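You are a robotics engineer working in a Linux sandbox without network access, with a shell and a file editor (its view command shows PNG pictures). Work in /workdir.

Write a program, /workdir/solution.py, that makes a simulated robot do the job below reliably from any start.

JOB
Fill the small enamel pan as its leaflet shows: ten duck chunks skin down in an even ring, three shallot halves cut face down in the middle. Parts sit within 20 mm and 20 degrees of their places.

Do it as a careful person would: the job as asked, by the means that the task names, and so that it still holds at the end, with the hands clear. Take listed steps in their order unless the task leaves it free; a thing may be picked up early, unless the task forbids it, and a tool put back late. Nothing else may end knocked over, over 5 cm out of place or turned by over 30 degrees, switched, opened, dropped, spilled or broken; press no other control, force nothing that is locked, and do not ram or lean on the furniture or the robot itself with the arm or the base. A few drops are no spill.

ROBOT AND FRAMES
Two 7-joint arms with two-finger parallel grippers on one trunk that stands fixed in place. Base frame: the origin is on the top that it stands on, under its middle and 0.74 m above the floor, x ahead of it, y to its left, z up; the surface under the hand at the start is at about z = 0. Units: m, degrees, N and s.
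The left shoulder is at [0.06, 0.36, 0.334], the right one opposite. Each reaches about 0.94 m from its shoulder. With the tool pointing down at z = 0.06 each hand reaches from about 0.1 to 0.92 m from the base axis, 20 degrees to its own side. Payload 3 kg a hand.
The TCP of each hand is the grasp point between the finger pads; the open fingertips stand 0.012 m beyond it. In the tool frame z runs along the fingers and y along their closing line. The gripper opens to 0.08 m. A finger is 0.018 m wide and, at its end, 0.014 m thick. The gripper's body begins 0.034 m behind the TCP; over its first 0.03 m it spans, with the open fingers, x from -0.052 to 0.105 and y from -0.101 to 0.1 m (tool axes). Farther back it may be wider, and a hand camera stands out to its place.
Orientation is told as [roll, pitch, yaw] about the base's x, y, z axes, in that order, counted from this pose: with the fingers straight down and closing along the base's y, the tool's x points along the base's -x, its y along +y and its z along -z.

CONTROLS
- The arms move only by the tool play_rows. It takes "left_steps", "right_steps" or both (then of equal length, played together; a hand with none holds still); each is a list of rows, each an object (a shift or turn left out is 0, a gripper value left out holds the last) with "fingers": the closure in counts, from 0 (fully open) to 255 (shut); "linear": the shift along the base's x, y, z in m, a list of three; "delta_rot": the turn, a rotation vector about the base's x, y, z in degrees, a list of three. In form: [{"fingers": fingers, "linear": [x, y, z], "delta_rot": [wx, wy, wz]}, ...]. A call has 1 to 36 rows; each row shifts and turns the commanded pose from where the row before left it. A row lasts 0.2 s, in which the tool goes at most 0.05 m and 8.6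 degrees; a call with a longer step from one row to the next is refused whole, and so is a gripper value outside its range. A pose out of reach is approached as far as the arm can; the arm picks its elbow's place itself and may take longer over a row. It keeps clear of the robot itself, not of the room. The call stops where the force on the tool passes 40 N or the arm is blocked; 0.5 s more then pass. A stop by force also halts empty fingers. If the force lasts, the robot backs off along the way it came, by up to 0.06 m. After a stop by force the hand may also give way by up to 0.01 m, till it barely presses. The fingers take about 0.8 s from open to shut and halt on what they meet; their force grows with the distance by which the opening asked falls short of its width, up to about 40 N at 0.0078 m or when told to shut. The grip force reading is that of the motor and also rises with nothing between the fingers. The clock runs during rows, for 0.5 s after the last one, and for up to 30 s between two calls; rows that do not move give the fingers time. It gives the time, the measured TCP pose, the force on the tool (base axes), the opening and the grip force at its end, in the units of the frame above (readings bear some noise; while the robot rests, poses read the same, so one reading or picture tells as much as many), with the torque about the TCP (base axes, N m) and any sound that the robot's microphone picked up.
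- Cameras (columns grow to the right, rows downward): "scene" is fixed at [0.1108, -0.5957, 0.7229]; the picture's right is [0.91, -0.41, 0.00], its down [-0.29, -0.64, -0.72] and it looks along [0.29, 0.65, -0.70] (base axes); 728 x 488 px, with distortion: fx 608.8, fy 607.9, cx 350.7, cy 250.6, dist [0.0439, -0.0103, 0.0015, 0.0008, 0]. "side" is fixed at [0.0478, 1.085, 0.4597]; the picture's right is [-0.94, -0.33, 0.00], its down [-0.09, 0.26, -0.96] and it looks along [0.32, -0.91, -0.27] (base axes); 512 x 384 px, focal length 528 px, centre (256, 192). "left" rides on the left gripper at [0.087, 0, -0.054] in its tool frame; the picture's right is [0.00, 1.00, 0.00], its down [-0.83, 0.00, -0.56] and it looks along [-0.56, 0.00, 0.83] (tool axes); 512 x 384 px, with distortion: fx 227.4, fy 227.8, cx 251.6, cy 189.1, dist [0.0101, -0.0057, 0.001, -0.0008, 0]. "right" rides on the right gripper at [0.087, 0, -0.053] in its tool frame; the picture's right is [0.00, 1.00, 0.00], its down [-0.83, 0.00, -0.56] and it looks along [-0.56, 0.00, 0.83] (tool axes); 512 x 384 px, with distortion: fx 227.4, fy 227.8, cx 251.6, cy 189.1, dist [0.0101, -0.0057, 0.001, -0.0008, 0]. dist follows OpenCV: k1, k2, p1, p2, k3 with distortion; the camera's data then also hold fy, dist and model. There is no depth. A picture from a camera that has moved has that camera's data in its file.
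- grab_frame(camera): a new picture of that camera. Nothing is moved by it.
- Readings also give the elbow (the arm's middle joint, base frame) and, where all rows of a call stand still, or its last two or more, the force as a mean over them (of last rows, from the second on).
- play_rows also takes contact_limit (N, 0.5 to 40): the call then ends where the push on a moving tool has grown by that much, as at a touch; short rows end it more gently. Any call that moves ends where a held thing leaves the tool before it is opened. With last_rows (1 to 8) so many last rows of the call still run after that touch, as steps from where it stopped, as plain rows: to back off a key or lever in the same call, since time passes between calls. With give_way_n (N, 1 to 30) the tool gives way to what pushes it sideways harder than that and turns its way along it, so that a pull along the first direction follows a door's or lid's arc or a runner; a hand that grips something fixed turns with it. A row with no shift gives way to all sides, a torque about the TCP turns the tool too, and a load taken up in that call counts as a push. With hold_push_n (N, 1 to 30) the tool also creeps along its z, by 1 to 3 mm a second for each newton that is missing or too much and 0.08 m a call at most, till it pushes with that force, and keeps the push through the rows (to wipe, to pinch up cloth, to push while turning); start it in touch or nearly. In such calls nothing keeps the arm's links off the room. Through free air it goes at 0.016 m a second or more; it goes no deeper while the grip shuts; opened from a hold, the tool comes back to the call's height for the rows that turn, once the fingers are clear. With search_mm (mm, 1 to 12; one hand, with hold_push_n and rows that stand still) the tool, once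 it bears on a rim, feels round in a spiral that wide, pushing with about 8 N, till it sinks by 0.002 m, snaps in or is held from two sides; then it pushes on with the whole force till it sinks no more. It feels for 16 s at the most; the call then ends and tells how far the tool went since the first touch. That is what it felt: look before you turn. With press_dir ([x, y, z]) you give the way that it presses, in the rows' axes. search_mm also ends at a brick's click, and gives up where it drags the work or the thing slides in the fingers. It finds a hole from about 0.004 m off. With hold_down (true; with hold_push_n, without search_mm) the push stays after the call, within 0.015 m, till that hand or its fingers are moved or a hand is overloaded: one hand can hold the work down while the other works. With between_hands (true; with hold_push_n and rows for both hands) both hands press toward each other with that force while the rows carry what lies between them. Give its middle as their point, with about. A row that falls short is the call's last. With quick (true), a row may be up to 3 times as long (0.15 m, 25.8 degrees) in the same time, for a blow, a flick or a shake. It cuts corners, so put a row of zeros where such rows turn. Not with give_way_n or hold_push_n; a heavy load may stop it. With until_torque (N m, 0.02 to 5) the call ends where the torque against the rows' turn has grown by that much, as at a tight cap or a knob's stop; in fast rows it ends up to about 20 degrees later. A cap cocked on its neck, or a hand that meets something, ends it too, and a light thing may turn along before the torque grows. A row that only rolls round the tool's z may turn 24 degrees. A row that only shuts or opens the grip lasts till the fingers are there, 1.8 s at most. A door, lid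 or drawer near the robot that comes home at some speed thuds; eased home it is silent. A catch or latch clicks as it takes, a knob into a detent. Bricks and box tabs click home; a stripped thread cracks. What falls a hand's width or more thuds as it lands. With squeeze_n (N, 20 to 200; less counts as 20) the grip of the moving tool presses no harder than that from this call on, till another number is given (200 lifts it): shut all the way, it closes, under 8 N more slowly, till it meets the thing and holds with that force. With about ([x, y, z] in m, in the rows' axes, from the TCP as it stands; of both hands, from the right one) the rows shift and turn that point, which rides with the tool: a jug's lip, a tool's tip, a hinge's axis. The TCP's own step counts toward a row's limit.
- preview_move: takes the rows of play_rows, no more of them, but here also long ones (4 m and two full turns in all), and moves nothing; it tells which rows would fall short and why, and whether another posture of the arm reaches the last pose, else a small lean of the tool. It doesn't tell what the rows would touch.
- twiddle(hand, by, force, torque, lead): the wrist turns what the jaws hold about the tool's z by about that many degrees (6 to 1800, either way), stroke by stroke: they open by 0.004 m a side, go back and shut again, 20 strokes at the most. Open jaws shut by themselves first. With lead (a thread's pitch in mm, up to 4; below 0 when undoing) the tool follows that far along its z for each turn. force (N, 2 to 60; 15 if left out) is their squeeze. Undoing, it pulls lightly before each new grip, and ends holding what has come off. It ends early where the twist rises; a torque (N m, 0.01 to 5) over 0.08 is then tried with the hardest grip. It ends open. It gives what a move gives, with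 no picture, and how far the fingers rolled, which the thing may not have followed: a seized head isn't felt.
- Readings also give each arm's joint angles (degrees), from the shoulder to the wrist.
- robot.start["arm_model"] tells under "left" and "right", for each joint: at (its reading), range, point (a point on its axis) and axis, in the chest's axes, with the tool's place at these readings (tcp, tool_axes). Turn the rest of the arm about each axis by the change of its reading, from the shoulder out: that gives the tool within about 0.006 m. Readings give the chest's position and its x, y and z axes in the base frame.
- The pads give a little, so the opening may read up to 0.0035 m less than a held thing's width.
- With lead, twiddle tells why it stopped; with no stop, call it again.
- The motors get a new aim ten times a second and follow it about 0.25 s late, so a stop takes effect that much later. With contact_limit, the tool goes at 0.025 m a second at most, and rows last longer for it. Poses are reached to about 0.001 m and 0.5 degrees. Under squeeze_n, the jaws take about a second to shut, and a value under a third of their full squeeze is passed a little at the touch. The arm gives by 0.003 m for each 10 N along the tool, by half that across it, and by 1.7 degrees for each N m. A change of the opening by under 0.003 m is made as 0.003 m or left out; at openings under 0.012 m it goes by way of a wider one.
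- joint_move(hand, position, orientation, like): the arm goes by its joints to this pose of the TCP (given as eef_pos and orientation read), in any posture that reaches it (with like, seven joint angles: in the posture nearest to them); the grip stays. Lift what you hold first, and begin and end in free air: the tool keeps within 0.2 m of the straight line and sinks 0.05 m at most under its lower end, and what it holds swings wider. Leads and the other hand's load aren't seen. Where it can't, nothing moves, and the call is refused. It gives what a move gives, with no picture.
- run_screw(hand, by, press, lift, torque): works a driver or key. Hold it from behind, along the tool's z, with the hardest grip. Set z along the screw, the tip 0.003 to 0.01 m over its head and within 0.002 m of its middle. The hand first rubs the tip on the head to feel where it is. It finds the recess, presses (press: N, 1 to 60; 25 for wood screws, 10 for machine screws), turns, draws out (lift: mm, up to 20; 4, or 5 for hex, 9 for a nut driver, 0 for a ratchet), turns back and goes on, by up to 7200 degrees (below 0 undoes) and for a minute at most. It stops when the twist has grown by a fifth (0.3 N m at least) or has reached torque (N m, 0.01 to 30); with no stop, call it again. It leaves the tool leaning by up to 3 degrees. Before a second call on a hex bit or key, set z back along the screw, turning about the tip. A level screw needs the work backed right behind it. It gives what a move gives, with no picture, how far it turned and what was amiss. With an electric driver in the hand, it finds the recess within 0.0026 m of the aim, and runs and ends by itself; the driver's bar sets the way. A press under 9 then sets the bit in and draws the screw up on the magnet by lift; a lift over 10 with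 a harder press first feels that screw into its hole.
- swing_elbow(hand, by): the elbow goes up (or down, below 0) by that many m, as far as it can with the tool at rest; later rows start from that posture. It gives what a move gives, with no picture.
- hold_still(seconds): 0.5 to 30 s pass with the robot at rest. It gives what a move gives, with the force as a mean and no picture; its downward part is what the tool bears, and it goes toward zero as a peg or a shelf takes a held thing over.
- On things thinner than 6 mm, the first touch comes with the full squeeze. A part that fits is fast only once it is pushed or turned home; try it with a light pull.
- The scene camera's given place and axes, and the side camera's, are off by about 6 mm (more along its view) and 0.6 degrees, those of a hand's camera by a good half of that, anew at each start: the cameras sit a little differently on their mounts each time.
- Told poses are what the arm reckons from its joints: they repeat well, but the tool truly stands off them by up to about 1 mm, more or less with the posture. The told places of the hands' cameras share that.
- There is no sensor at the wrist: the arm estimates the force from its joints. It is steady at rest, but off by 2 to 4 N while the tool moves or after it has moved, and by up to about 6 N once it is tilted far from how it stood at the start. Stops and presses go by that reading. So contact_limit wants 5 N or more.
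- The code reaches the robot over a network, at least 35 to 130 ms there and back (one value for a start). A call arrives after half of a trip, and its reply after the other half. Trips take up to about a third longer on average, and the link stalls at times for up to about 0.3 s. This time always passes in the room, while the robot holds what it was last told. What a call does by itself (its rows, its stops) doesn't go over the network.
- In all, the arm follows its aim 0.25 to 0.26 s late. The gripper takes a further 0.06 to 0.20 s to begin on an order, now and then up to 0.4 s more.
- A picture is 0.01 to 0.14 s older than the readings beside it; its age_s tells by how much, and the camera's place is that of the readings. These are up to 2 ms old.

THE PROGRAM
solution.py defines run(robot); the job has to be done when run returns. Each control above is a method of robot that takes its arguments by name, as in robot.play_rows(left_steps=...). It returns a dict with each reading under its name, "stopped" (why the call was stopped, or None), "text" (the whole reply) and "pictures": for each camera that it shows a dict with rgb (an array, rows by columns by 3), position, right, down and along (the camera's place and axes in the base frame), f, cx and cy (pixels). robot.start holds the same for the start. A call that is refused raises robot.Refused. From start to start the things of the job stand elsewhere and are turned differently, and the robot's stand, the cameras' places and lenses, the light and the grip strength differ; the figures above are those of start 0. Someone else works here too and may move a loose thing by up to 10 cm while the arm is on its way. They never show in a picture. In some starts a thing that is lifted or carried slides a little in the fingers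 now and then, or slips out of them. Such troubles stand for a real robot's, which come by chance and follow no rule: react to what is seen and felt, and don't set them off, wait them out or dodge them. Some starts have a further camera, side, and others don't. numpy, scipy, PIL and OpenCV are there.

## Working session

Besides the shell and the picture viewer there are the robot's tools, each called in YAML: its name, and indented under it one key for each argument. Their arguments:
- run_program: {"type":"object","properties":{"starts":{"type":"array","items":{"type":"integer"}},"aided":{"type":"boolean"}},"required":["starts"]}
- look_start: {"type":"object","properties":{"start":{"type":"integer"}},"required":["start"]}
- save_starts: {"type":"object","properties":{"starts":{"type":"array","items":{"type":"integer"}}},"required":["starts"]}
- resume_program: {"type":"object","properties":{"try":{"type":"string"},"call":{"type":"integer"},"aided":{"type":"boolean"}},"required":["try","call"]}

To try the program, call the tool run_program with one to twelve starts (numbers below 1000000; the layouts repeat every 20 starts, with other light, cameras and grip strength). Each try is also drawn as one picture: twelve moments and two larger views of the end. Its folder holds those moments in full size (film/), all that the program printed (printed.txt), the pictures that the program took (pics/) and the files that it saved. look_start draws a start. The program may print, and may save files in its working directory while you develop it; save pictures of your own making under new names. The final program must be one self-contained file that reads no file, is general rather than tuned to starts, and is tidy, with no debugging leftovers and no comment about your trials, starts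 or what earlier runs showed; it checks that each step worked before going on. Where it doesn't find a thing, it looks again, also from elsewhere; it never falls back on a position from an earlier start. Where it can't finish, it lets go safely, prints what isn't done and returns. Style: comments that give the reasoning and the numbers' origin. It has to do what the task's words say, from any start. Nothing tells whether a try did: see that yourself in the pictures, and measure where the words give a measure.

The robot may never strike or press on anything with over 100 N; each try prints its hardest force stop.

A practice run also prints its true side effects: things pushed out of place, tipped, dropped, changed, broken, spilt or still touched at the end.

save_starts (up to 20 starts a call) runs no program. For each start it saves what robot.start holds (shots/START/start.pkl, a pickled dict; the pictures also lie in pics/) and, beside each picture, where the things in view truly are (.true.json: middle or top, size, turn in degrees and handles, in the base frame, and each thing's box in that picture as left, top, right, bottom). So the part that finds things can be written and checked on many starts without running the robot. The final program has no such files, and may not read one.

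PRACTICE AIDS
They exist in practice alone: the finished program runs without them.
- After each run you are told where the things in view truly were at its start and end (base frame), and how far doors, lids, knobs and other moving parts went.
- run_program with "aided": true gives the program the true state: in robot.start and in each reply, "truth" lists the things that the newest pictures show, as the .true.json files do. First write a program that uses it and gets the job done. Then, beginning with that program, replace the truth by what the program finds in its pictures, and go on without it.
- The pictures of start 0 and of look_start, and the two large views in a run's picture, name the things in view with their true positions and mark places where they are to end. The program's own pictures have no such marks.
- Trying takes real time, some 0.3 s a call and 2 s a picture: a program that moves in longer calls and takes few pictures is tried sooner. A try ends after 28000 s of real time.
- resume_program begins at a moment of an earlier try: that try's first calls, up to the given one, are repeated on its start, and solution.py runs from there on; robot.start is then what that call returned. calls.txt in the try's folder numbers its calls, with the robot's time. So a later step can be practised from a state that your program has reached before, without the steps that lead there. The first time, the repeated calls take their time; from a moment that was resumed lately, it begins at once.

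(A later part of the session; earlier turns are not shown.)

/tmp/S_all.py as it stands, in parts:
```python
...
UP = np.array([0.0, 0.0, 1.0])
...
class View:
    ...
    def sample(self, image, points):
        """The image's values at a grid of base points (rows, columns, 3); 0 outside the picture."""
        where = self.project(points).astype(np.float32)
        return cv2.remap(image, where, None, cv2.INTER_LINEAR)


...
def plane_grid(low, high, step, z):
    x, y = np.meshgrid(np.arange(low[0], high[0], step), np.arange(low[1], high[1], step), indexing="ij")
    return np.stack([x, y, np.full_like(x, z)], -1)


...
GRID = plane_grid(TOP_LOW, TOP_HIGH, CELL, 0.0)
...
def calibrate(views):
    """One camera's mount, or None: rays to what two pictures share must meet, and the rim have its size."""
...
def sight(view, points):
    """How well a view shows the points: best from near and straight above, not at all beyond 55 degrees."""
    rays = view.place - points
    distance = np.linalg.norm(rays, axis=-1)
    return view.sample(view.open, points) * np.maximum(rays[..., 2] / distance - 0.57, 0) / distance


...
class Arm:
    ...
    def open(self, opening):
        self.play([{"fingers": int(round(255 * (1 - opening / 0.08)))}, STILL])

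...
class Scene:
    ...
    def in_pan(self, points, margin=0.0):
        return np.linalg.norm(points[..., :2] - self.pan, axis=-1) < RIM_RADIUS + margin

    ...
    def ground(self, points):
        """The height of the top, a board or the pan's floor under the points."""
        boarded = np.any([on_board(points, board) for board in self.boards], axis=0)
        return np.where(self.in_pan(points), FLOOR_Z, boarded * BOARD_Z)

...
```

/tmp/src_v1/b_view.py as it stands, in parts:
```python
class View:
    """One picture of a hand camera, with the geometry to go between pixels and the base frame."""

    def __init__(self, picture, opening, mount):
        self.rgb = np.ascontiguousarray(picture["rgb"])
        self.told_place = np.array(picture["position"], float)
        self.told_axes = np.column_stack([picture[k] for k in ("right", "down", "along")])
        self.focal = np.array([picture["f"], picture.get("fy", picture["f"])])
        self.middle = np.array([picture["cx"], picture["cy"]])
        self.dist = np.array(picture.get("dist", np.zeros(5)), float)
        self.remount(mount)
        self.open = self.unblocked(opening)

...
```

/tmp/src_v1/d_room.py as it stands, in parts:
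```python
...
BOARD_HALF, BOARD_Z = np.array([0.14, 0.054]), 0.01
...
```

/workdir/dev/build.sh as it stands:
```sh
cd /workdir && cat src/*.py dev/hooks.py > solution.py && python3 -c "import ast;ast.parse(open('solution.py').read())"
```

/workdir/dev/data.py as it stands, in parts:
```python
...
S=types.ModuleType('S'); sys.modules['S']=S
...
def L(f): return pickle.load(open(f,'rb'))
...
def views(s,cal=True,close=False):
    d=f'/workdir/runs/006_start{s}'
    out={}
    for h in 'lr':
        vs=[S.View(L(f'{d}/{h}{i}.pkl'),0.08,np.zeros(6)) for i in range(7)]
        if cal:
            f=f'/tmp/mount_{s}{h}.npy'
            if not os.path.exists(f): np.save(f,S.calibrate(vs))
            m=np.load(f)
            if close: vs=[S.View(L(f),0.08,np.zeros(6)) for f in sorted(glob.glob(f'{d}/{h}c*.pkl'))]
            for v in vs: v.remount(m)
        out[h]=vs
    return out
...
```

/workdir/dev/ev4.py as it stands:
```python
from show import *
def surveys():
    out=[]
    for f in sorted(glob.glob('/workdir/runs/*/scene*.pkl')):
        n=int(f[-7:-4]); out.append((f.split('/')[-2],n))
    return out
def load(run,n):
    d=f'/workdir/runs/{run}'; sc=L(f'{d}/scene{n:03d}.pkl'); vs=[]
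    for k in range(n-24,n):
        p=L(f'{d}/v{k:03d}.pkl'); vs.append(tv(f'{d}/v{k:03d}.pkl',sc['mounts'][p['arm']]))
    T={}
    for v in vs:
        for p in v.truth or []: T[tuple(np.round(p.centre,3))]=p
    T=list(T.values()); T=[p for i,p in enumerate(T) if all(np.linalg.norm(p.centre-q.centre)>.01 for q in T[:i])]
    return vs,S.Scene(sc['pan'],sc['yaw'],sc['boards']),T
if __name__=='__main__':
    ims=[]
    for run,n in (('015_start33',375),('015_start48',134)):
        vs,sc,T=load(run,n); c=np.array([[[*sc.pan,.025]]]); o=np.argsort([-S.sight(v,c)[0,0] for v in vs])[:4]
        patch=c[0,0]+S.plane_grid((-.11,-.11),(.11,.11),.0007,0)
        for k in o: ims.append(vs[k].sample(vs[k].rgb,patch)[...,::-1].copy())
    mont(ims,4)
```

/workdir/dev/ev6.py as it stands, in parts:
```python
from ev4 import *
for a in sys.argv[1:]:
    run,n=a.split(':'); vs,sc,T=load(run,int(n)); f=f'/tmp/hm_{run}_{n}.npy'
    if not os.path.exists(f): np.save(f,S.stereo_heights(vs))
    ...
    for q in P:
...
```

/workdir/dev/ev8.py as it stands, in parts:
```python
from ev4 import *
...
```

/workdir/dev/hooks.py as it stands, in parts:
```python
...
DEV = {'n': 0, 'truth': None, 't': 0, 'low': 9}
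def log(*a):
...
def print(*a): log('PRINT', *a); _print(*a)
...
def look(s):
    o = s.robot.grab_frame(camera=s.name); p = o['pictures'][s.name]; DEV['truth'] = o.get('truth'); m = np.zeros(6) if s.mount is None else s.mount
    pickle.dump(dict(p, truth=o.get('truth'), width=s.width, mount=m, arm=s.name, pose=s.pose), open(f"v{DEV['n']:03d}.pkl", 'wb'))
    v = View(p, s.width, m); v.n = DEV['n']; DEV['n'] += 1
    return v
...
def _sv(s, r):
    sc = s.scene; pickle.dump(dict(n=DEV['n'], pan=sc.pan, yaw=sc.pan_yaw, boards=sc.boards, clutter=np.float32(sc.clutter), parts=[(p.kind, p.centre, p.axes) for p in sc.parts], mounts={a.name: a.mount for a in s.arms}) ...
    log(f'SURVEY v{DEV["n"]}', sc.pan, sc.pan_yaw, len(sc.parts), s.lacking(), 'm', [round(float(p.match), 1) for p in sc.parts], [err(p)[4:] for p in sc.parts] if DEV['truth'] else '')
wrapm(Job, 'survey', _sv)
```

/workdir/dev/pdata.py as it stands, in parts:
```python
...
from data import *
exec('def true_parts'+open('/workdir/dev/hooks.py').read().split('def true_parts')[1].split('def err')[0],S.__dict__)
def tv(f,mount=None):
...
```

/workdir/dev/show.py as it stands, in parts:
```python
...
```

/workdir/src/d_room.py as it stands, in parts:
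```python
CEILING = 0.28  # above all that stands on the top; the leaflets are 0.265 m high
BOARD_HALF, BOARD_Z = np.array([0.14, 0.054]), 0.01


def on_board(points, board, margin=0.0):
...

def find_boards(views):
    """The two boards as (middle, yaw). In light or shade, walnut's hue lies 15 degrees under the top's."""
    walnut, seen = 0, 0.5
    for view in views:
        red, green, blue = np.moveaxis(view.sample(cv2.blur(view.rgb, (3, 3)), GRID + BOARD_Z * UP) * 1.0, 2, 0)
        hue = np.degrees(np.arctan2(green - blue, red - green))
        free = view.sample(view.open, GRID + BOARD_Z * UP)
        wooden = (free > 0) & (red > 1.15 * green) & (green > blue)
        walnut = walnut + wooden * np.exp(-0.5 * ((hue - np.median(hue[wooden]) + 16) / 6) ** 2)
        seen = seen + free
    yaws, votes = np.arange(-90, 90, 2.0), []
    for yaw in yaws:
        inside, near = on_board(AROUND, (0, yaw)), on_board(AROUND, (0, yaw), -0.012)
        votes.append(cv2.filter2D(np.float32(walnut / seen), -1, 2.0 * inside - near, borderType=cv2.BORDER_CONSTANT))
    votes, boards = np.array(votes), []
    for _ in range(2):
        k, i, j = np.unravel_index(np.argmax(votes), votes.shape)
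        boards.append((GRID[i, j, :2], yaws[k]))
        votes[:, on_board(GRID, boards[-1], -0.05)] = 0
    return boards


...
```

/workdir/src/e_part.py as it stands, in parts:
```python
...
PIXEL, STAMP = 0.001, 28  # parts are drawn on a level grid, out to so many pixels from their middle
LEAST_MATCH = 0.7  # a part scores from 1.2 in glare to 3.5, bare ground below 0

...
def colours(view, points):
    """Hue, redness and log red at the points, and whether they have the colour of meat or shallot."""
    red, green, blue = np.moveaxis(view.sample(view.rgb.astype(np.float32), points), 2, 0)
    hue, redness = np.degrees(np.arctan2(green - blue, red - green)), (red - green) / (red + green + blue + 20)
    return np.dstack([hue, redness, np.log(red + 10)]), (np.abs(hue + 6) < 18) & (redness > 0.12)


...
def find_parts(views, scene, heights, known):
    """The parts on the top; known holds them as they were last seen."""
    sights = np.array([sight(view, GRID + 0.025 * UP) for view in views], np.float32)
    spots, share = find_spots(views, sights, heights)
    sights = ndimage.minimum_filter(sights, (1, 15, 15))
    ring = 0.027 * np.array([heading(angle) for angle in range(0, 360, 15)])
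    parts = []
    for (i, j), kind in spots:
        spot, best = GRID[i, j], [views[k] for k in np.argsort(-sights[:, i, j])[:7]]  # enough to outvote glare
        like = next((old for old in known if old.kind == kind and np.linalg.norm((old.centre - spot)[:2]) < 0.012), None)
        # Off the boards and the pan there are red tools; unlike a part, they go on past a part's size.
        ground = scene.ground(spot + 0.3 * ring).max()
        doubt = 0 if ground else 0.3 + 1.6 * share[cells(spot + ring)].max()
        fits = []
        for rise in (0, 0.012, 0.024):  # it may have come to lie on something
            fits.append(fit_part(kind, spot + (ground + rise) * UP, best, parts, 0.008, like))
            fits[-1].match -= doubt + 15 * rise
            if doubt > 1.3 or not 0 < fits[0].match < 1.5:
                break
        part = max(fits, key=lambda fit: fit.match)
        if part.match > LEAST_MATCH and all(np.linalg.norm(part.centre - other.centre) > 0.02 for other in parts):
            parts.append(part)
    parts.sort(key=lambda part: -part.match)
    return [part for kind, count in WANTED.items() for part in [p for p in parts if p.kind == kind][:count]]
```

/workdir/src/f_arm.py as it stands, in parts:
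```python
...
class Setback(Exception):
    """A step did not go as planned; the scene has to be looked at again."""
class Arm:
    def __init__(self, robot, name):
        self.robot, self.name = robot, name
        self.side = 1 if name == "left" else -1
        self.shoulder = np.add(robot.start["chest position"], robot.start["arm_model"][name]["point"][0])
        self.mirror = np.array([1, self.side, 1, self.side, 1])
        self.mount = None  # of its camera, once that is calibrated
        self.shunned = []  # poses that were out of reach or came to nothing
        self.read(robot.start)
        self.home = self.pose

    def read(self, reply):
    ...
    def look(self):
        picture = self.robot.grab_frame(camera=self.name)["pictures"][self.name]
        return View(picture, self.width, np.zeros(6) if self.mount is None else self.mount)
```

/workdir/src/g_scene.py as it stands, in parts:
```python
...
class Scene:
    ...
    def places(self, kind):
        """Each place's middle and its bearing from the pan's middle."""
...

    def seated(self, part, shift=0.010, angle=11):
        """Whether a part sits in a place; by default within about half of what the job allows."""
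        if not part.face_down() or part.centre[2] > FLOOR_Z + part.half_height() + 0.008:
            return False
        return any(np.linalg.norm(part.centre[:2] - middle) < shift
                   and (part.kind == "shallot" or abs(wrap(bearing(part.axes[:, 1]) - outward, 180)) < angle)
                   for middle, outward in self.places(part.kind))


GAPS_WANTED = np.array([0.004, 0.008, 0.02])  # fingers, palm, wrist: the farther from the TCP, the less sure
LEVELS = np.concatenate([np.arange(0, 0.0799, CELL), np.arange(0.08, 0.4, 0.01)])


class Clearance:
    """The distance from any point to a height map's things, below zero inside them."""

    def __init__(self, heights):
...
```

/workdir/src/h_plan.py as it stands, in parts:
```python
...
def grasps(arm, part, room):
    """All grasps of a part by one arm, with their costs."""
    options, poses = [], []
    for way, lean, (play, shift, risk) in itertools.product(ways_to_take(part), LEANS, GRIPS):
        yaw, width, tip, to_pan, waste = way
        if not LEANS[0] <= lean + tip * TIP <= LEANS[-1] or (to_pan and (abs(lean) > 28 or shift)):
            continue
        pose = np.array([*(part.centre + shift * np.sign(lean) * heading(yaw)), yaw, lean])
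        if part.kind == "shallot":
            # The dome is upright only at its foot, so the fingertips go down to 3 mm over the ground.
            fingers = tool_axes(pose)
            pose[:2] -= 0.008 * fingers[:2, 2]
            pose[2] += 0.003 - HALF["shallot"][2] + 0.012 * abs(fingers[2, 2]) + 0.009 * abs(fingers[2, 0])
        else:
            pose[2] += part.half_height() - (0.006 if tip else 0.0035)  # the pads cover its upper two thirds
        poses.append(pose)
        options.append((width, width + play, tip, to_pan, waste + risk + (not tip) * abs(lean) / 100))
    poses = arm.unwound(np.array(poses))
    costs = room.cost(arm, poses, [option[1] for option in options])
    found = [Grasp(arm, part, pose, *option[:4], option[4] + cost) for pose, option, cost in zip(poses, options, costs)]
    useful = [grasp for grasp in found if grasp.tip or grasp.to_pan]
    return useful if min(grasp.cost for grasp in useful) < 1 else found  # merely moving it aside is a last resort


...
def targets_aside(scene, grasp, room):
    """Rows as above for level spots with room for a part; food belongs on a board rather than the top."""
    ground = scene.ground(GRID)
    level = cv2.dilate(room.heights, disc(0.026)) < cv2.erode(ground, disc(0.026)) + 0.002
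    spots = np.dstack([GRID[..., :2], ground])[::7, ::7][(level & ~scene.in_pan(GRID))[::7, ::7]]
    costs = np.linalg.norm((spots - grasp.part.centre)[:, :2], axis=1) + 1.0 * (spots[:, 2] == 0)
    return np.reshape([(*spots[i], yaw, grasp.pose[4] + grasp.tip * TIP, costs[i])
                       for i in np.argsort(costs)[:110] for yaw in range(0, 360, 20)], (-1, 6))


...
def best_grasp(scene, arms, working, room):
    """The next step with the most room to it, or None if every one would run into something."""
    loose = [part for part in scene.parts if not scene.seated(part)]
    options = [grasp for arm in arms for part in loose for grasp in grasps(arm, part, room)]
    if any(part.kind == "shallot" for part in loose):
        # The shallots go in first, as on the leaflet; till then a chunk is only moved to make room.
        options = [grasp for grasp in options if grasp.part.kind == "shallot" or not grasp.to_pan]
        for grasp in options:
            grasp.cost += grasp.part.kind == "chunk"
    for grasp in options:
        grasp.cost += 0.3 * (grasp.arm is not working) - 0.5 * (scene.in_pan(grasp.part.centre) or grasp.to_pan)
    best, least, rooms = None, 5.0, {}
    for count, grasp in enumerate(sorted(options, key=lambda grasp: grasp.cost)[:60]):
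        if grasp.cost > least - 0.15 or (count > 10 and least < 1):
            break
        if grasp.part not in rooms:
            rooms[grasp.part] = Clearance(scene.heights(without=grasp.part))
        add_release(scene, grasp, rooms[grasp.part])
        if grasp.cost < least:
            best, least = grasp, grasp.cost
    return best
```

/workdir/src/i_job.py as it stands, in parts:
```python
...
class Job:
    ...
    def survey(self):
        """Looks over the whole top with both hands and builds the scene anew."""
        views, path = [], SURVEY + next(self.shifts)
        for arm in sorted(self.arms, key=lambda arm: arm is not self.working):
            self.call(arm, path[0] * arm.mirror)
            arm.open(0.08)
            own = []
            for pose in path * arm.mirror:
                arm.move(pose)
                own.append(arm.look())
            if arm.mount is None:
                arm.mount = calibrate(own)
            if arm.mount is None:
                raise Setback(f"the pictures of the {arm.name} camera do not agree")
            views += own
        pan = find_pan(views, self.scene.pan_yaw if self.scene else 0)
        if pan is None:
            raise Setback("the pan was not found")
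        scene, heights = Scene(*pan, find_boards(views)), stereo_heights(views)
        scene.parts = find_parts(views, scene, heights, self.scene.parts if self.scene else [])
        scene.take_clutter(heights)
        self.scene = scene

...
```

```bash
cd /workdir/dev && cat > ev9.py <<'E'
from ev4 import *
R=[]
for f in sorted(glob.glob('/workdir/runs/*/scene024.pkl')):
    run=f.split('/')[-2]; vs,sc,T=load(run,24)
    if not T: continue
    for half in (vs[:12],vs[12:]):
        acc={k:[] for k in 'csbtpw'}
        for v in half:
            for p in T:
                pts=p.centre+S.plane_grid((-.005,-.005),(.0051,.0051),.002,0.010)
                if S.sight(v,pts).min()>0.5: acc[p.kind[0]].append(v.sample(v.rgb,pts).reshape(-1,3))
            g=S.GRID[::3,::3]; lk=v.sample(v.rgb,g); ok=S.sight(v,g)>0.5
            acc['b'].append(lk[ok&(sc.ground(g)==S.BOARD_Z)]); acc['t'].append(lk[ok&(sc.ground(g)==0)&(g[...,0]<.48)&(g[...,0]>.15)])
            acc['p'].append(lk[ok&sc.in_pan(g,-.03)])
            acc['w'].append(v.rgb[370:,150:350].reshape(-1,3))
        d={}
        for k in acc:
            a=np.log(np.vstack(acc[k])+1.0); d[k]=np.exp(np.median(a-a[:,1:2],0)+np.median(a[:,1]))
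        R.append((run,d))
pickle.dump(R,open('/tmp/cols.pkl','wb'))
def hr(c): return np.degrees(np.arctan2(c[...,1]-c[...,2],c[...,0]-c[...,1])),(c[...,0]-c[...,1])/(c.sum(-1)+20)
A={k:np.array([d[k] for _,d in R]) for k in 'csbtpw'}
for ref in [None,*'btpw']:
    if ref is None: g=1
    else:
        ch=A[ref]/A[ref][:,1:2]; g=np.median(ch,0)/ch; print(np.median(ch,0).round(3))
    print(ref,' '.join(f'{k}: {hr(A[k]*g)[0].min():.0f}..{hr(A[k]*g)[0].max():.0f} sd{hr(A[k]*g)[0].std():.1f} r{hr(A[k]*g)[1].min():.2f}..{hr(A[k]*g)[1].max():.2f}' for k in 'csbtp'))
E
python3 ev9.py
```

```text
None c: -7..9 sd4.3 r0.18..0.27 s: -27..-5 sd6.3 r0.15..0.24 b: 11..29 sd4.8 r0.13..0.21 t: 32..44 sd3.5 r0.12..0.17 p: 58..89 sd6.9 r0.00..0.06
[1.675 1.    0.705]
b c: 2..10 sd2.2 r0.19..0.25 s: -20..-2 sd4.3 r0.14..0.22 b: 24..24 sd0.0 r0.17..0.18 t: 35..46 sd2.7 r0.11..0.17 p: 58..79 sd6.5 r0.02..0.08
[1.485 1.    0.621]
t c: 0..8 sd1.9 r0.19..0.24 s: -20..-7 sd3.1 r0.16..0.22 b: 19..25 sd1.8 r0.15..0.20 t: 38..38 sd0.0 r0.14..0.15 p: 61..77 sd4.2 r0.02..0.05
[1.127 1.    0.698]
p c: 1..7 sd1.5 r0.20..0.25 s: -20..-7 sd2.4 r0.15..0.23 b: 17..28 sd2.9 r0.15..0.20 t: 33..42 sd2.3 r0.13..0.17 p: 67..67 sd0.0 r0.04..0.04
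[1.154 1.    0.854]
w c: -6..10 sd4.5 r0.18..0.28 s: -31..-2 sd8.8 r0.13..0.25 b: 17..24 sd2.4 r0.13..0.22 t: 31..40 sd2.5 r0.11..0.19 p: 56..80 sd6.0 r0.02..0.08
```

```bash
cd /workdir && cat dev/pdata.py dev/ev3.py && python3 - <<'E'
import re
def sub(f,a,b):
    s=open(f).read(); assert s.count(a)==1,(f,a,s.count(a)); open(f,'w').write(s.replace(a,b))
sub('src/b_view.py','''    def __init__(self, picture, opening, mount):
        self.rgb = np.ascontiguousarray(picture["rgb"])
''','''    def __init__(self, picture, opening, mount, gains):
        self.rgb, self.gains = np.ascontiguousarray(picture["rgb"]), gains
''')
sub('src/d_room.py','''def find_boards(views):''','''def wooden(rgb):
    red, green, blue = np.moveaxis(rgb, -1, 0)
    return (red > 1.15 * green) & (green > blue)


def white_balance(views):
    """One camera's gains that give the top its usual colour; light and camera shift hues by up to 10 degrees."""
    near = GRID[(GRID[:, 0, 0] > 0.15) & (GRID[:, 0, 0] < 0.48)]  # between the pedestals and the leaflets
    rgb = np.vstack([view.sample(view.rgb, near)[view.sample(view.open, near) > 0] for view in views]) + 1.0
    return TOP_COLOUR / np.median((rgb / rgb[:, 1:2])[wooden(rgb)], axis=0)


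def find_boards(views):''')
sub('src/d_room.py','''BOARD_HALF, BOARD_Z = np.array([0.14, 0.054]), 0.01
''','''BOARD_HALF, BOARD_Z = np.array([0.14, 0.054]), 0.01
TOP_COLOUR = np.array([1.5, 1.0, 0.63])  # red, green and blue of the wood under a neutral light
''')
sub('src/d_room.py','''        red, green, blue = np.moveaxis(view.sample(cv2.blur(view.rgb, (3, 3)), GRID + BOARD_Z * UP) * 1.0, 2, 0)
        hue = np.degrees(np.arctan2(green - blue, red - green))
        free = view.sample(view.open, GRID + BOARD_Z * UP)
        wooden = (free > 0) & (red > 1.15 * green) & (green > blue)
        walnut = walnut + wooden * np.exp(-0.5 * ((hue - np.median(hue[wooden]) + 16) / 6) ** 2)
''','''        rgb = view.sample(cv2.blur(view.rgb, (3, 3)), GRID + BOARD_Z * UP) * view.gains
        free = view.sample(view.open, GRID + BOARD_Z * UP)
        hue, wood = hue_of(rgb), wooden(rgb) & (free > 0)
        walnut = walnut + wood * np.exp(-0.5 * ((hue - np.median(hue[wood]) + 16) / 6) ** 2)
''')
sub('src/d_room.py','''def wooden(rgb):''','''def hue_of(rgb):
    """0 degrees for red, 90 for yellow, below 0 toward purple."""
    red, green, blue = np.moveaxis(rgb, -1, 0)
    return np.degrees(np.arctan2(green - blue, red - green))


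def wooden(rgb):''')
sub('src/e_part.py','''    red, green, blue = np.moveaxis(view.sample(view.rgb.astype(np.float32), points), 2, 0)
    hue, redness = np.degrees(np.arctan2(green - blue, red - green)), (red - green) / (red + green + blue + 20)
    return np.dstack([hue, redness, np.log(red + 10)]), (np.abs(hue + 6) < 18) & (redness > 0.12)
''','''    rgb = view.sample(view.rgb.astype(np.float32), points) * np.float32(view.gains)
    hue, redness = hue_of(rgb), (rgb[..., 0] - rgb[..., 1]) / (rgb.sum(axis=2) + 20)
    return np.dstack([hue, redness, np.log(rgb[..., 0] + 10)]), (hue > -35) & (hue < 13) & (redness > 0.12)
''')
sub('src/f_arm.py','''        self.mount = None  # of its camera, once that is calibrated
''','''        self.mount, self.gains = None, np.ones(3)  # of its camera, till that is calibrated
''')
sub('src/f_arm.py','''np.zeros(6) if self.mount is None else self.mount)''','''np.zeros(6) if self.mount is None else self.mount, self.gains)''')
sub('src/i_job.py','''                arm.mount = calibrate(own)
            if arm.mount is None:
                raise Setback(f"the pictures of the {arm.name} camera do not agree")
            views += own
''','''                arm.mount = calibrate(own)
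                if arm.mount is None:
                    raise Setback(f"the pictures of the {arm.name} camera do not agree")
                arm.gains = white_balance(own)
            for view in own:
                view.gains = arm.gains
            views += own
''')
sub('dev/hooks.py','v = View(p, s.width, m)','v = View(p, s.width, m, s.gains)')
sub('dev/hooks.py',"log(f'SURVEY v{DEV[\"n\"]}', sc.pan,","log(f'SURVEY v{DEV[\"n\"]}', *[a.gains.round(2)[::2] for a in s.arms], sc.pan,")
E
sed -i 's/np.zeros(6))/np.zeros(6),np.ones(3))/g' dev/data.py; grep -n "View(" dev/*.py
```

```text
import sys; sys.path.insert(0,'/workdir/dev')
from data import *
exec('def true_parts'+open('/workdir/dev/hooks.py').read().split('def true_parts')[1].split('def err')[0],S.__dict__)
def tv(f,mount=None):
    p=L(f); v=S.View(p,p.get('width',0.08),p['mount'] if mount is None else mount); v.truth=S.true_parts(p['truth']) if p.get('truth') else None; v.raw=p.get('truth'); v.f=f
    return v
def sets():
    out={}
    for s in STARTS:
        d=f'/workdir/runs/006_start{s}'; views(s)
        out[f'6s{s}']=[tv(f'{d}/{h}{i}.pkl',np.load(f'/tmp/mount_{s}{h}.npy')) for h in 'lr' for i in range(7)]
        out[f'6c{s}']=[tv(f,np.load(f'/tmp/mount_{s}{h}.npy')) for h in 'lr' for f in sorted(glob.glob(f'{d}/{h}c*.pkl'))]
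    for s in (1,8,16,13):
        d=f'009_start{s}'; survey(d)
        out[f'9s{s}']=[tv(f'/workdir/runs/{d}/{h}{i}.pkl',np.load(f'/tmp/mount_{d}{h}.npy')) for h in 'lr' for i in range(12)]
    out['10c']=[tv(f'/workdir/runs/010_start1/v{n:03d}.pkl') for n in list(range(24,34))+list(range(58,64))+list(range(88,107))]
    out['10s']=[tv(f'/workdir/runs/010_start1/v{n:03d}.pkl') for n in range(64,88)]
    return out
if __name__=='__main__':
    for k,vs in sets().items(): print(k,len(vs),[len(v.truth) if v.truth is not None else None for v in vs])
    print(vs[0].raw[:5])
from ev1 import *
def jobs_all():
    D={'c'+r:[tv(f) for f in sorted(glob.glob(f'/workdir/runs/{r}/v*.pkl'))[24:110:2]] for r in ['012_start1','015_start33','015_start48','015_start30']+[f'013_start{s}' for s in (24,31,36)]}
    J=getjobs(D); rng=np.random.default_rng(0); out=[]
    for c,n in (('sh',50),('flat',170),('side',90)):
        j=[x for x in J if cls(x[0].truth[x[1]])==c]; out+=[j[i] for i in rng.permutation(len(j))[:n]]
    return out
if __name__=='__main__':
    jobs=jobs_all(); print(len(jobs))
    for a in sys.argv[1:] or ['']:
        old=dict(S.__dict__); old['LOOKS']=S.LOOKS.copy(); exec(a,S.__dict__); R=[one(j) for j in jobs]; report(R,a+' m5 %.1f'%np.percentile([x[6] for x in R],5)); S.__dict__.update(old)
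dev/data.py:15:        vs=[S.View(L(f'{d}/{h}{i}.pkl'),0.08,np.zeros(6),np.ones(3)) for i in range(7)]
dev/data.py:20:            if close: vs=[S.View(L(f),0.08,np.zeros(6),np.ones(3)) for f in sorted(glob.glob(f'{d}/{h}c*.pkl'))]
dev/data.py:33:        vs=[S.View(L(f'/workdir/runs/{d}/{h}{i}.pkl'),0.08,np.zeros(6),np.ones(3)) for i in range(12)]
dev/hooks.py:23:    v = View(p, s.width, m, s.gains); v.n = DEV['n']; DEV['n'] += 1
dev/pdata.py:5:    p=L(f); v=S.View(p,p.get('width',0.08),p['mount'] if mount is None else mount); v.truth=S.true_parts(p['truth']) if p.get('truth') else None; v.raw=p.get('truth'); v.f=f
```

```bash
cd /workdir && python3 - <<'E'
s=open('dev/pdata.py').read()
s=s.replace("def tv(f,mount=None):","""_G={}
def gains(f,p):
    d=os.path.dirname(f)
    if os.environ.get('NOWB') or not os.path.exists(d+'/scene024.pkl'): return np.ones(3)
    if (d,p['arm']) not in _G:
        m=L(d+'/scene024.pkl')['mounts'][p['arm']]; ps=[L(f'{d}/v{k:03d}.pkl') for k in range(24)]
        _G[d,p['arm']]=S.white_balance([S.View(q,.08,m,np.ones(3)) for q in ps if q['arm']==p['arm']])
    return _G[d,p['arm']]
def tv(f,mount=None):""").replace("p['mount'] if mount is None else mount);","p['mount'] if mount is None else mount,gains(f,p));")
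open('dev/pdata.py','w').write(s)
s=open('dev/ev3.py').read()
s=s.replace("'015_start30']","'015_start30','016_start37','016_start38','016_start22']")
open('dev/ev3.py','w').write(s)
E
cd dev; python3 ev8.py | cut -c1-220; (NOWB=1 python3 ev3.py &  python3 ev3.py 'x=1'; wait)
```

```text
012_start1    c   4.4 0.23 174 s -12.4 0.16 182 b  23.1 0.19  73 t  36.8 0.15 107 | c   3.1 0.23 166 s -16.3 0.17 163 b  22.1 0.20  64 t  38.0 0.14 107 |
013_start24   c   5.2 0.23 152 s -11.8 0.22 132 b  24.2 0.18  60 t  38.6 0.15  94 | c   5.7 0.21 153 s -12.0 0.19 143 b  24.2 0.17  64 t  38.0 0.15  93 |
013_start28   c   6.9 0.21 196 s -10.9 0.17 195 b  27.3 0.16  86 t  38.4 0.14 126 | c   7.6 0.20 254 s  -7.7 0.17 256 b  27.6 0.17 113 t  39.9 0.14 176 |
013_start31   c   4.6 0.23 151 s -14.9 0.20 139 b  24.8 0.15  62 t  39.4 0.13  91 | c   5.1 0.21 155 s -14.2 0.17 154 b  26.3 0.15  66 t  40.6 0.13  90 |
013_start36   c   4.9 0.22 171 s -12.2 0.20 163 b  23.8 0.17  70 t  38.2 0.14 104 | c   5.8 0.22 155 s -12.0 0.18 146 b  22.1 0.17  59 t  37.8 0.15  89 |
015_start30   c   7.3 0.21 192 s  -8.2 0.20 168 b  26.0 0.15  76 t  39.0 0.14 111 | c   5.4 0.24 161 s  -8.9 0.19 152 b  25.5 0.16  61 t  40.1 0.14  99 |
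015_start33   c   5.0 0.24 185 s -12.8 0.20 180 b  27.5 0.18  85 t  38.4 0.15 129 | c   6.0 0.23 196 s -11.2 0.17 203 b  26.4 0.18  94 t  37.5 0.15 132 |
015_start38   c   0.8 0.20 186 s -18.3 0.19 152 b  23.7 0.18  76 t  39.0 0.13 126 | c   1.4 0.19 198 s -19.0 0.17 171 b  24.8 0.17  85 t  39.6 0.14 124 |
015_start48   c   2.6 0.22 163 s -16.7 0.20 148 b  26.1 0.16  67 t  40.2 0.14 103 | c   3.4 0.24 182 s -14.1 0.20 159 b  26.1 0.18  72 t  38.8 0.14 115 |
016_start22   c   5.9 0.23 166 s -11.8 0.19 174 b  25.8 0.17  73 t  39.0 0.14 113 | c   5.4 0.25 148 s  -9.4 0.18 150 b  25.1 0.19  61 t  39.4 0.15 101 |
016_start33   c   5.3 0.24 188 s -12.5 0.20 180 b  27.6 0.18  87 t  38.4 0.15 131 | c   5.9 0.23 190 s -11.5 0.17 203 b  26.2 0.18  91 t  37.6 0.15 129 |
016_start37   c   3.0 0.21 152 s -14.9 0.19 140 b  21.3 0.17  51 t  39.2 0.14  84 | c   3.0 0.22 162 s -12.7 0.19 152 b  21.1 0.17  56 t  39.4 0.14  94 |
016_start38   c   1.3 0.20 183 s -18.0 0.19 153 b  23.9 0.18  76 t  39.0 0.13 128 | c   1.5 0.19 198 s -18.5 0.18 172 b  24.7 0.17  83 t  39.6 0.14 124 |
310
 m5 2.0 | sh {} e[1.2 2.6 3.1] r0.7 a[0. 0.] | side {} e[1.3 2.5 4.4] r0.5 a[4. 7.] | flat {} e[1.4 2.7 4.2] r0.5 a[ 4. 90.]
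310
x=1 m5 2.0 | sh {} e[1.2 2.6 3.3] r0.6 a[0. 0.] | side {} e[1.3 2.5 4.2] r0.4 a[4. 7.] | flat {} e[1.4 2.8 4.2] r0.5 a[ 4. 88.]
```

```bash
cd /workdir && python3 - <<'E'
def sub(f,a,b):
    s=open(f).read(); assert s.count(a)==1,(f,a,s.count(a)); open(f,'w').write(s.replace(a,b))
sub('src/d_room.py','[1.5, 1.0, 0.63]','[1.5, 1.0, 0.645]')
sub('src/e_part.py','LEAST_MATCH = 0.7  # a part scores from 1.2 in glare to 3.5, bare ground below 0','LEAST_MATCH = 0.4  # a part scores from 0.7 in glare to 3.5, bare ground below 0')
sub('src/e_part.py','doubt = 0 if ground else 0.3 + 1.6','doubt = 0 if ground else 0.5 + 1.6')
sub('src/e_part.py','best, parts, 0.008, like','best, parts, 0.011, like')
sub('src/e_part.py','if doubt > 1.3 or','if doubt > 1.5 or')
sub('src/h_plan.py',''' or (to_pan and (abs(lean) > 28 or shift)):''',''' or (to_pan and abs(lean) > 28):''')
sub('src/h_plan.py','''    spots = np.dstack([GRID[..., :2], ground])[::7, ::7][(level & ~scene.in_pan(GRID))[::7, ::7]]
''','''    free = level & ~scene.in_pan(GRID) & ~scene.by_loose_shallot(GRID)
    spots = np.dstack([GRID[..., :2], ground])[::7, ::7][free[::7, ::7]]
''')
sub('src/h_plan.py','''    options = [grasp for arm in arms for part in loose for grasp in grasps(arm, part, room)]
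    if any(part.kind == "shallot" for part in loose):
        # The shallots go in first, as on the leaflet; till then a chunk is only moved to make room.
        options''','''    shallots_left = any(part.kind == "shallot" for part in loose)
    if shallots_left:  # they go in first, as on the leaflet; till then a chunk is only moved out of their way
        loose = [part for part in loose if scene.by_loose_shallot(part.centre) or scene.in_pan(part.centre)]
    options = [grasp for arm in arms for part in loose for grasp in grasps(arm, part, room)]
    if shallots_left:
        options''')
sub('src/g_scene.py','''                   for middle, outward in self.places(part.kind))
''','''                   for middle, outward in self.places(part.kind))

    def by_loose_shallot(self, points):
        """Whether the points lie under a hand that takes a shallot which is not yet in its place."""
        near = np.zeros(points.shape[:-1], bool)
        for part in self.parts:
            if part.kind == "shallot" and not self.seated(part):
                near |= np.linalg.norm((points - part.centre)[..., :2], axis=-1) < 0.11
        return near
''')
E
cd dev; (python3 ev6.py 015_start33:375 015_start33:502 016_start37:24 016_start38:24 016_start22:24 016_start33:132 016_start37:134 013_start28:24 & python3 plan.py ../runs/01[3-6]*/scene024.pkl > /tmp/plan.txt; wait); cat /tmp/plan.txt
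```

```text
015_start33:375 22s 13 [1.4, 3.0] 1.67 
015_start33:502 23s 13 [1.4, 4.0] 1.72 
016_start37:24 24s 13 [2.2, 4.0] 1.54 
016_start38:24 25s 13 [2.2, 4.0] 2.66 
016_start22:24 27s 13 [1.4, 2.0] 1.95 
016_start33:132 25s 13 [2.0, 2.0] 1.55 
016_start37:134 24s 12 [2.2, 5.0] 1.94  | sh>sh [0. 3. 0.] m2.20
013_start28:24 23s 12 [1.4, 3.0] 2.73  | sh>sh [0. 4. 4.] m2.67
../runs/013_start24/scene024.pkl
3 right shallot tip0 pan1 cost 0.81 open 0.045 [463, -289, 17, 120, 12] [1, 4, 46] ped [205] [0, 0] -> [353, -25, 24, 61, 6] [6, 22, 100] [0.14 0.  ] 1.0s
22 left chunk tip1 pan0 cost 0.99 open 0.038 [360, -174, 28, -166, -12] [2, 14, 86] ped [212] [0, 0] -> [360, -185, 30, -140, 52] [5, 3, 49] [0. 0.] 1.1s
steps 23 seated 13
../runs/013_start28/scene024.pkl
16 right chunk tip1 pan0 cost 1.07 open 0.045 [215, 332, 28, 188, -12] [4, 21, 65] ped [17] [20, 0] -> [421, -107, 30, 80, 52] [5, 7, 33] [0.02 0.  ] 2.6s
18 right chunk tip1 pan0 cost 1.02 open 0.045 [289, 331, 28, 180, -12] [4, 21, 87] ped [92] [0, 0] -> [421, -107, 30, 80, 52] [5, 7, 33] [0.3 0. ] 2.2s
20 right chunk tip0 pan0 cost 1.53 open 0.045 [250, 280, 31, 186, 0] [6, 20, 79] ped [24] [10, 0] -> [266, 280, 31, 220, 0] [9, 19, 79] [0. 0.] 1.4s
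23 right chunk tip0 pan0 cost 1.64 open 0.040 [363, 330, 31, 74, -8] [5, 23, 80] ped [104] [0, 0] -> [350, 322, 31, 100, -8] [7, 16, 101] [0.03 0.  ] 1.2s
steps 25 seated 13
../runs/013_start31/scene024.pkl
3 left shallot tip0 pan1 cost 0.52 open 0.047 [412, -280, 17, -60, -20] [3, 4, 56] ped [154] [0, 0] -> [300, 19, 22, -225, -20] [3, 10, 77] [0. 0.] 1.2s
16 right chunk tip1 pan0 cost 0.95 open 0.045 [180, 228, 28, 184, -20] [4, 11, 84] ped [15] [0, 0] -> [369, 182, 30, 0, 44] [5, 5, 19] [0. 0.] 3.9s
22 right chunk tip1 pan0 cost 1.01 open 0.045 [327, 224, 28, -16, -12] [4, 3, 81] ped [78] [0, 0] -> [229, 222, 30, -20, 52] [5, 3, 50] [0. 0.] 1.3s
steps 23 seated 13
../runs/013_start36/scene024.pkl
3 right shallot tip0 pan1 cost 0.42 open 0.045 [518, -146, 17, -15, -12] [3, 4, 25] ped [297] [0, 0] -> [345, 73, 24, 45, -6] [6, 12, 100] [0.09 0.  ] 1.2s
16 left chunk tip1 pan0 cost 0.86 open 0.045 [423, 277, 28, -178, -16] [4, 5, 29] ped [235] [0, 0] -> [435, 327, 30, 80, 48] [4, 7, 22] [0. 0.] 3.1s
20 right chunk tip1 pan0 cost 1.03 open 0.045 [382, 326, 28, -10, -28] [3, 9, 85] ped [53] [0, 0] -> [359, 296, 30, 160, 36] [5, 16, 57] [0.33 0.03] 1.5s
22 right chunk tip1 pan0 cost 1.35 open 0.038 [236, 317, 28, 190, -16] [1, 27, 87] ped [43] [0, 0] -> [257, 292, 30, -20, 48] [5, 7, 58] [0.02 0.  ] 1.4s
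steps 23 seated 13
../runs/015_start30/scene024.pkl
14 right chunk tip1 pan0 cost 1.01 open 0.045 [256, 318, 28, 180, -12] [4, 14, 87] ped [60] [0, 0] -> [340, -73, 30, -40, 52] [5, 10, 20] [0. 0.] 4.4s
18 right chunk tip1 pan0 cost 1.07 open 0.038 [293, 266, 28, 174, -12] [2, 14, 86] ped [110] [0, 0] -> [340, -73, 30, -40, 52] [5, 10, 20] [0. 0.] 2.3s
20 right chunk tip0 pan0 cost 1.60 open 0.045 [218, 266, 31, 188, -4] [5, 19, 70] ped [14] [17, -10] -> [266, 266, 31, 220, -4] [8, 18, 87] [0. 0.] 2.0s
23 right chunk tip1 pan0 cost 1.71 open 0.043 [186, 318, 28, 186, -32] [0, 6, 80] ped [10] [10, 0] -> [256, 280, 33, 0, 32] [8, 8, 81] [0.15 0.  ] 1.1s
steps 24 seated 13
../runs/015_start33/scene024.pkl
steps 23 seated 13
../runs/015_start38/scene024.pkl
22 right chunk tip1 pan0 cost 0.98 open 0.038 [236, 175, 28, 8, -20] [2, 10, 66] ped [44] [0, 0] -> [242, 185, 30, 40, 44] [5, 12, 65] [0. 0.] 1.2s
steps 23 seated 13
../runs/015_start48/scene024.pkl
16 right chunk tip1 pan0 cost 1.09 open 0.045 [213, 332, 28, 188, -16] [4, 16, 80] ped [18] [10, 0] -> [361, -107, 30, 120, 48] [5, 7, 43] [0.07 0.  ] 3.5s
18 right chunk tip1 pan0 cost 1.03 open 0.045 [287, 331, 28, 180, -12] [4, 21, 87] ped [90] [0, 0] -> [421, -107, 30, 80, 52] [5, 6, 32] [0.28 0.  ] 2.0s
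20 right chunk tip0 pan0 cost 1.53 open 0.045 [249, 279, 31, 186, 0] [6, 20, 79] ped [24] [9, -5] -> [266, 280, 31, 220, 0] [9, 20, 81] [0. 0.] 1.2s
23 right chunk tip0 pan0 cost 1.63 open 0.040 [361, 330, 31, 76, -8] [5, 24, 80] ped [104] [0, 0] -> [350, 322, 31, 100, -8] [7, 16, 101] [0.03 0.  ] 1.4s
steps 25 seated 13
../runs/016_start22/scene024.pkl
18 right chunk tip1 pan0 cost 1.34 open 0.045 [266, 279, 28, 6, -12] [4, 14, 67] ped [4] [26, -15] -> [407, -93, 30, 80, 52] [5, 9, 41] [0.4 0. ] 1.2s
20 right chunk tip1 pan0 cost 1.48 open 0.038 [231, 333, 28, 188, -16] [1, 27, 93] ped [36] [0, 0] -> [459, -65, 30, 120, 48] [5, 8, 34] [0.18 0.  ] 1.6s
22 right chunk tip0 pan0 cost 1.65 open 0.040 [379, 328, 31, 74, -12] [5, 16, 86] ped [120] [0, 0] -> [364, 322, 30, 100, -12] [7, 16, 100] [0. 0.] 1.1s
steps 24 seated 13
../runs/016_start33/scene024.pkl
steps 23 seated 13
../runs/016_start37/scene024.pkl
3 left shallot tip0 pan1 cost 2.25 open 0.040 [523, -146, 18, -180, 28] [-1, 9, 67] ped [253] [0, 0] -> [300, 113, 23, -59, 28] [3, 11, 85] [0.03 0.  ] 1.1s
18 left chunk tip-1 pan0 cost 1.31 open 0.038 [230, 334, 28, 4, 40] [2, 7, 70] ped [27] [20, 0] -> [410, 283, 30, -140, -24] [5, 10, 30] [0.28 0.  ] 2.7s
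20 right chunk tip1 pan0 cost 1.45 open 0.045 [266, 281, 28, 6, -12] [4, 12, 68] ped [4] [40, 0] -> [393, -107, 30, 80, 52] [5, 11, 40] [0.5 0. ] 1.2s
22 right chunk tip-1 pan0 cost 1.37 open 0.045 [378, 331, 28, 162, 32] [3, 24, 75] ped [42] [-7, -7] -> [298, 319, 30, 140, -32] [5, 7, 82] [1.01 0.  ] 2.4s
steps 23 seated 13
../runs/016_start38/scene024.pkl
22 right chunk tip1 pan0 cost 0.98 open 0.038 [236, 175, 28, 8, -20] [2, 10, 66] ped [44] [0, 0] -> [242, 185, 30, 40, 44] [5, 12, 65] [0. 0.] 1.1s
steps 23 seated 13
```

```bash
cd /workdir && sh dev/build.sh && python3 -c "import ast;ast.parse(open('solution.py').read())"
```

```text
(no output)
```

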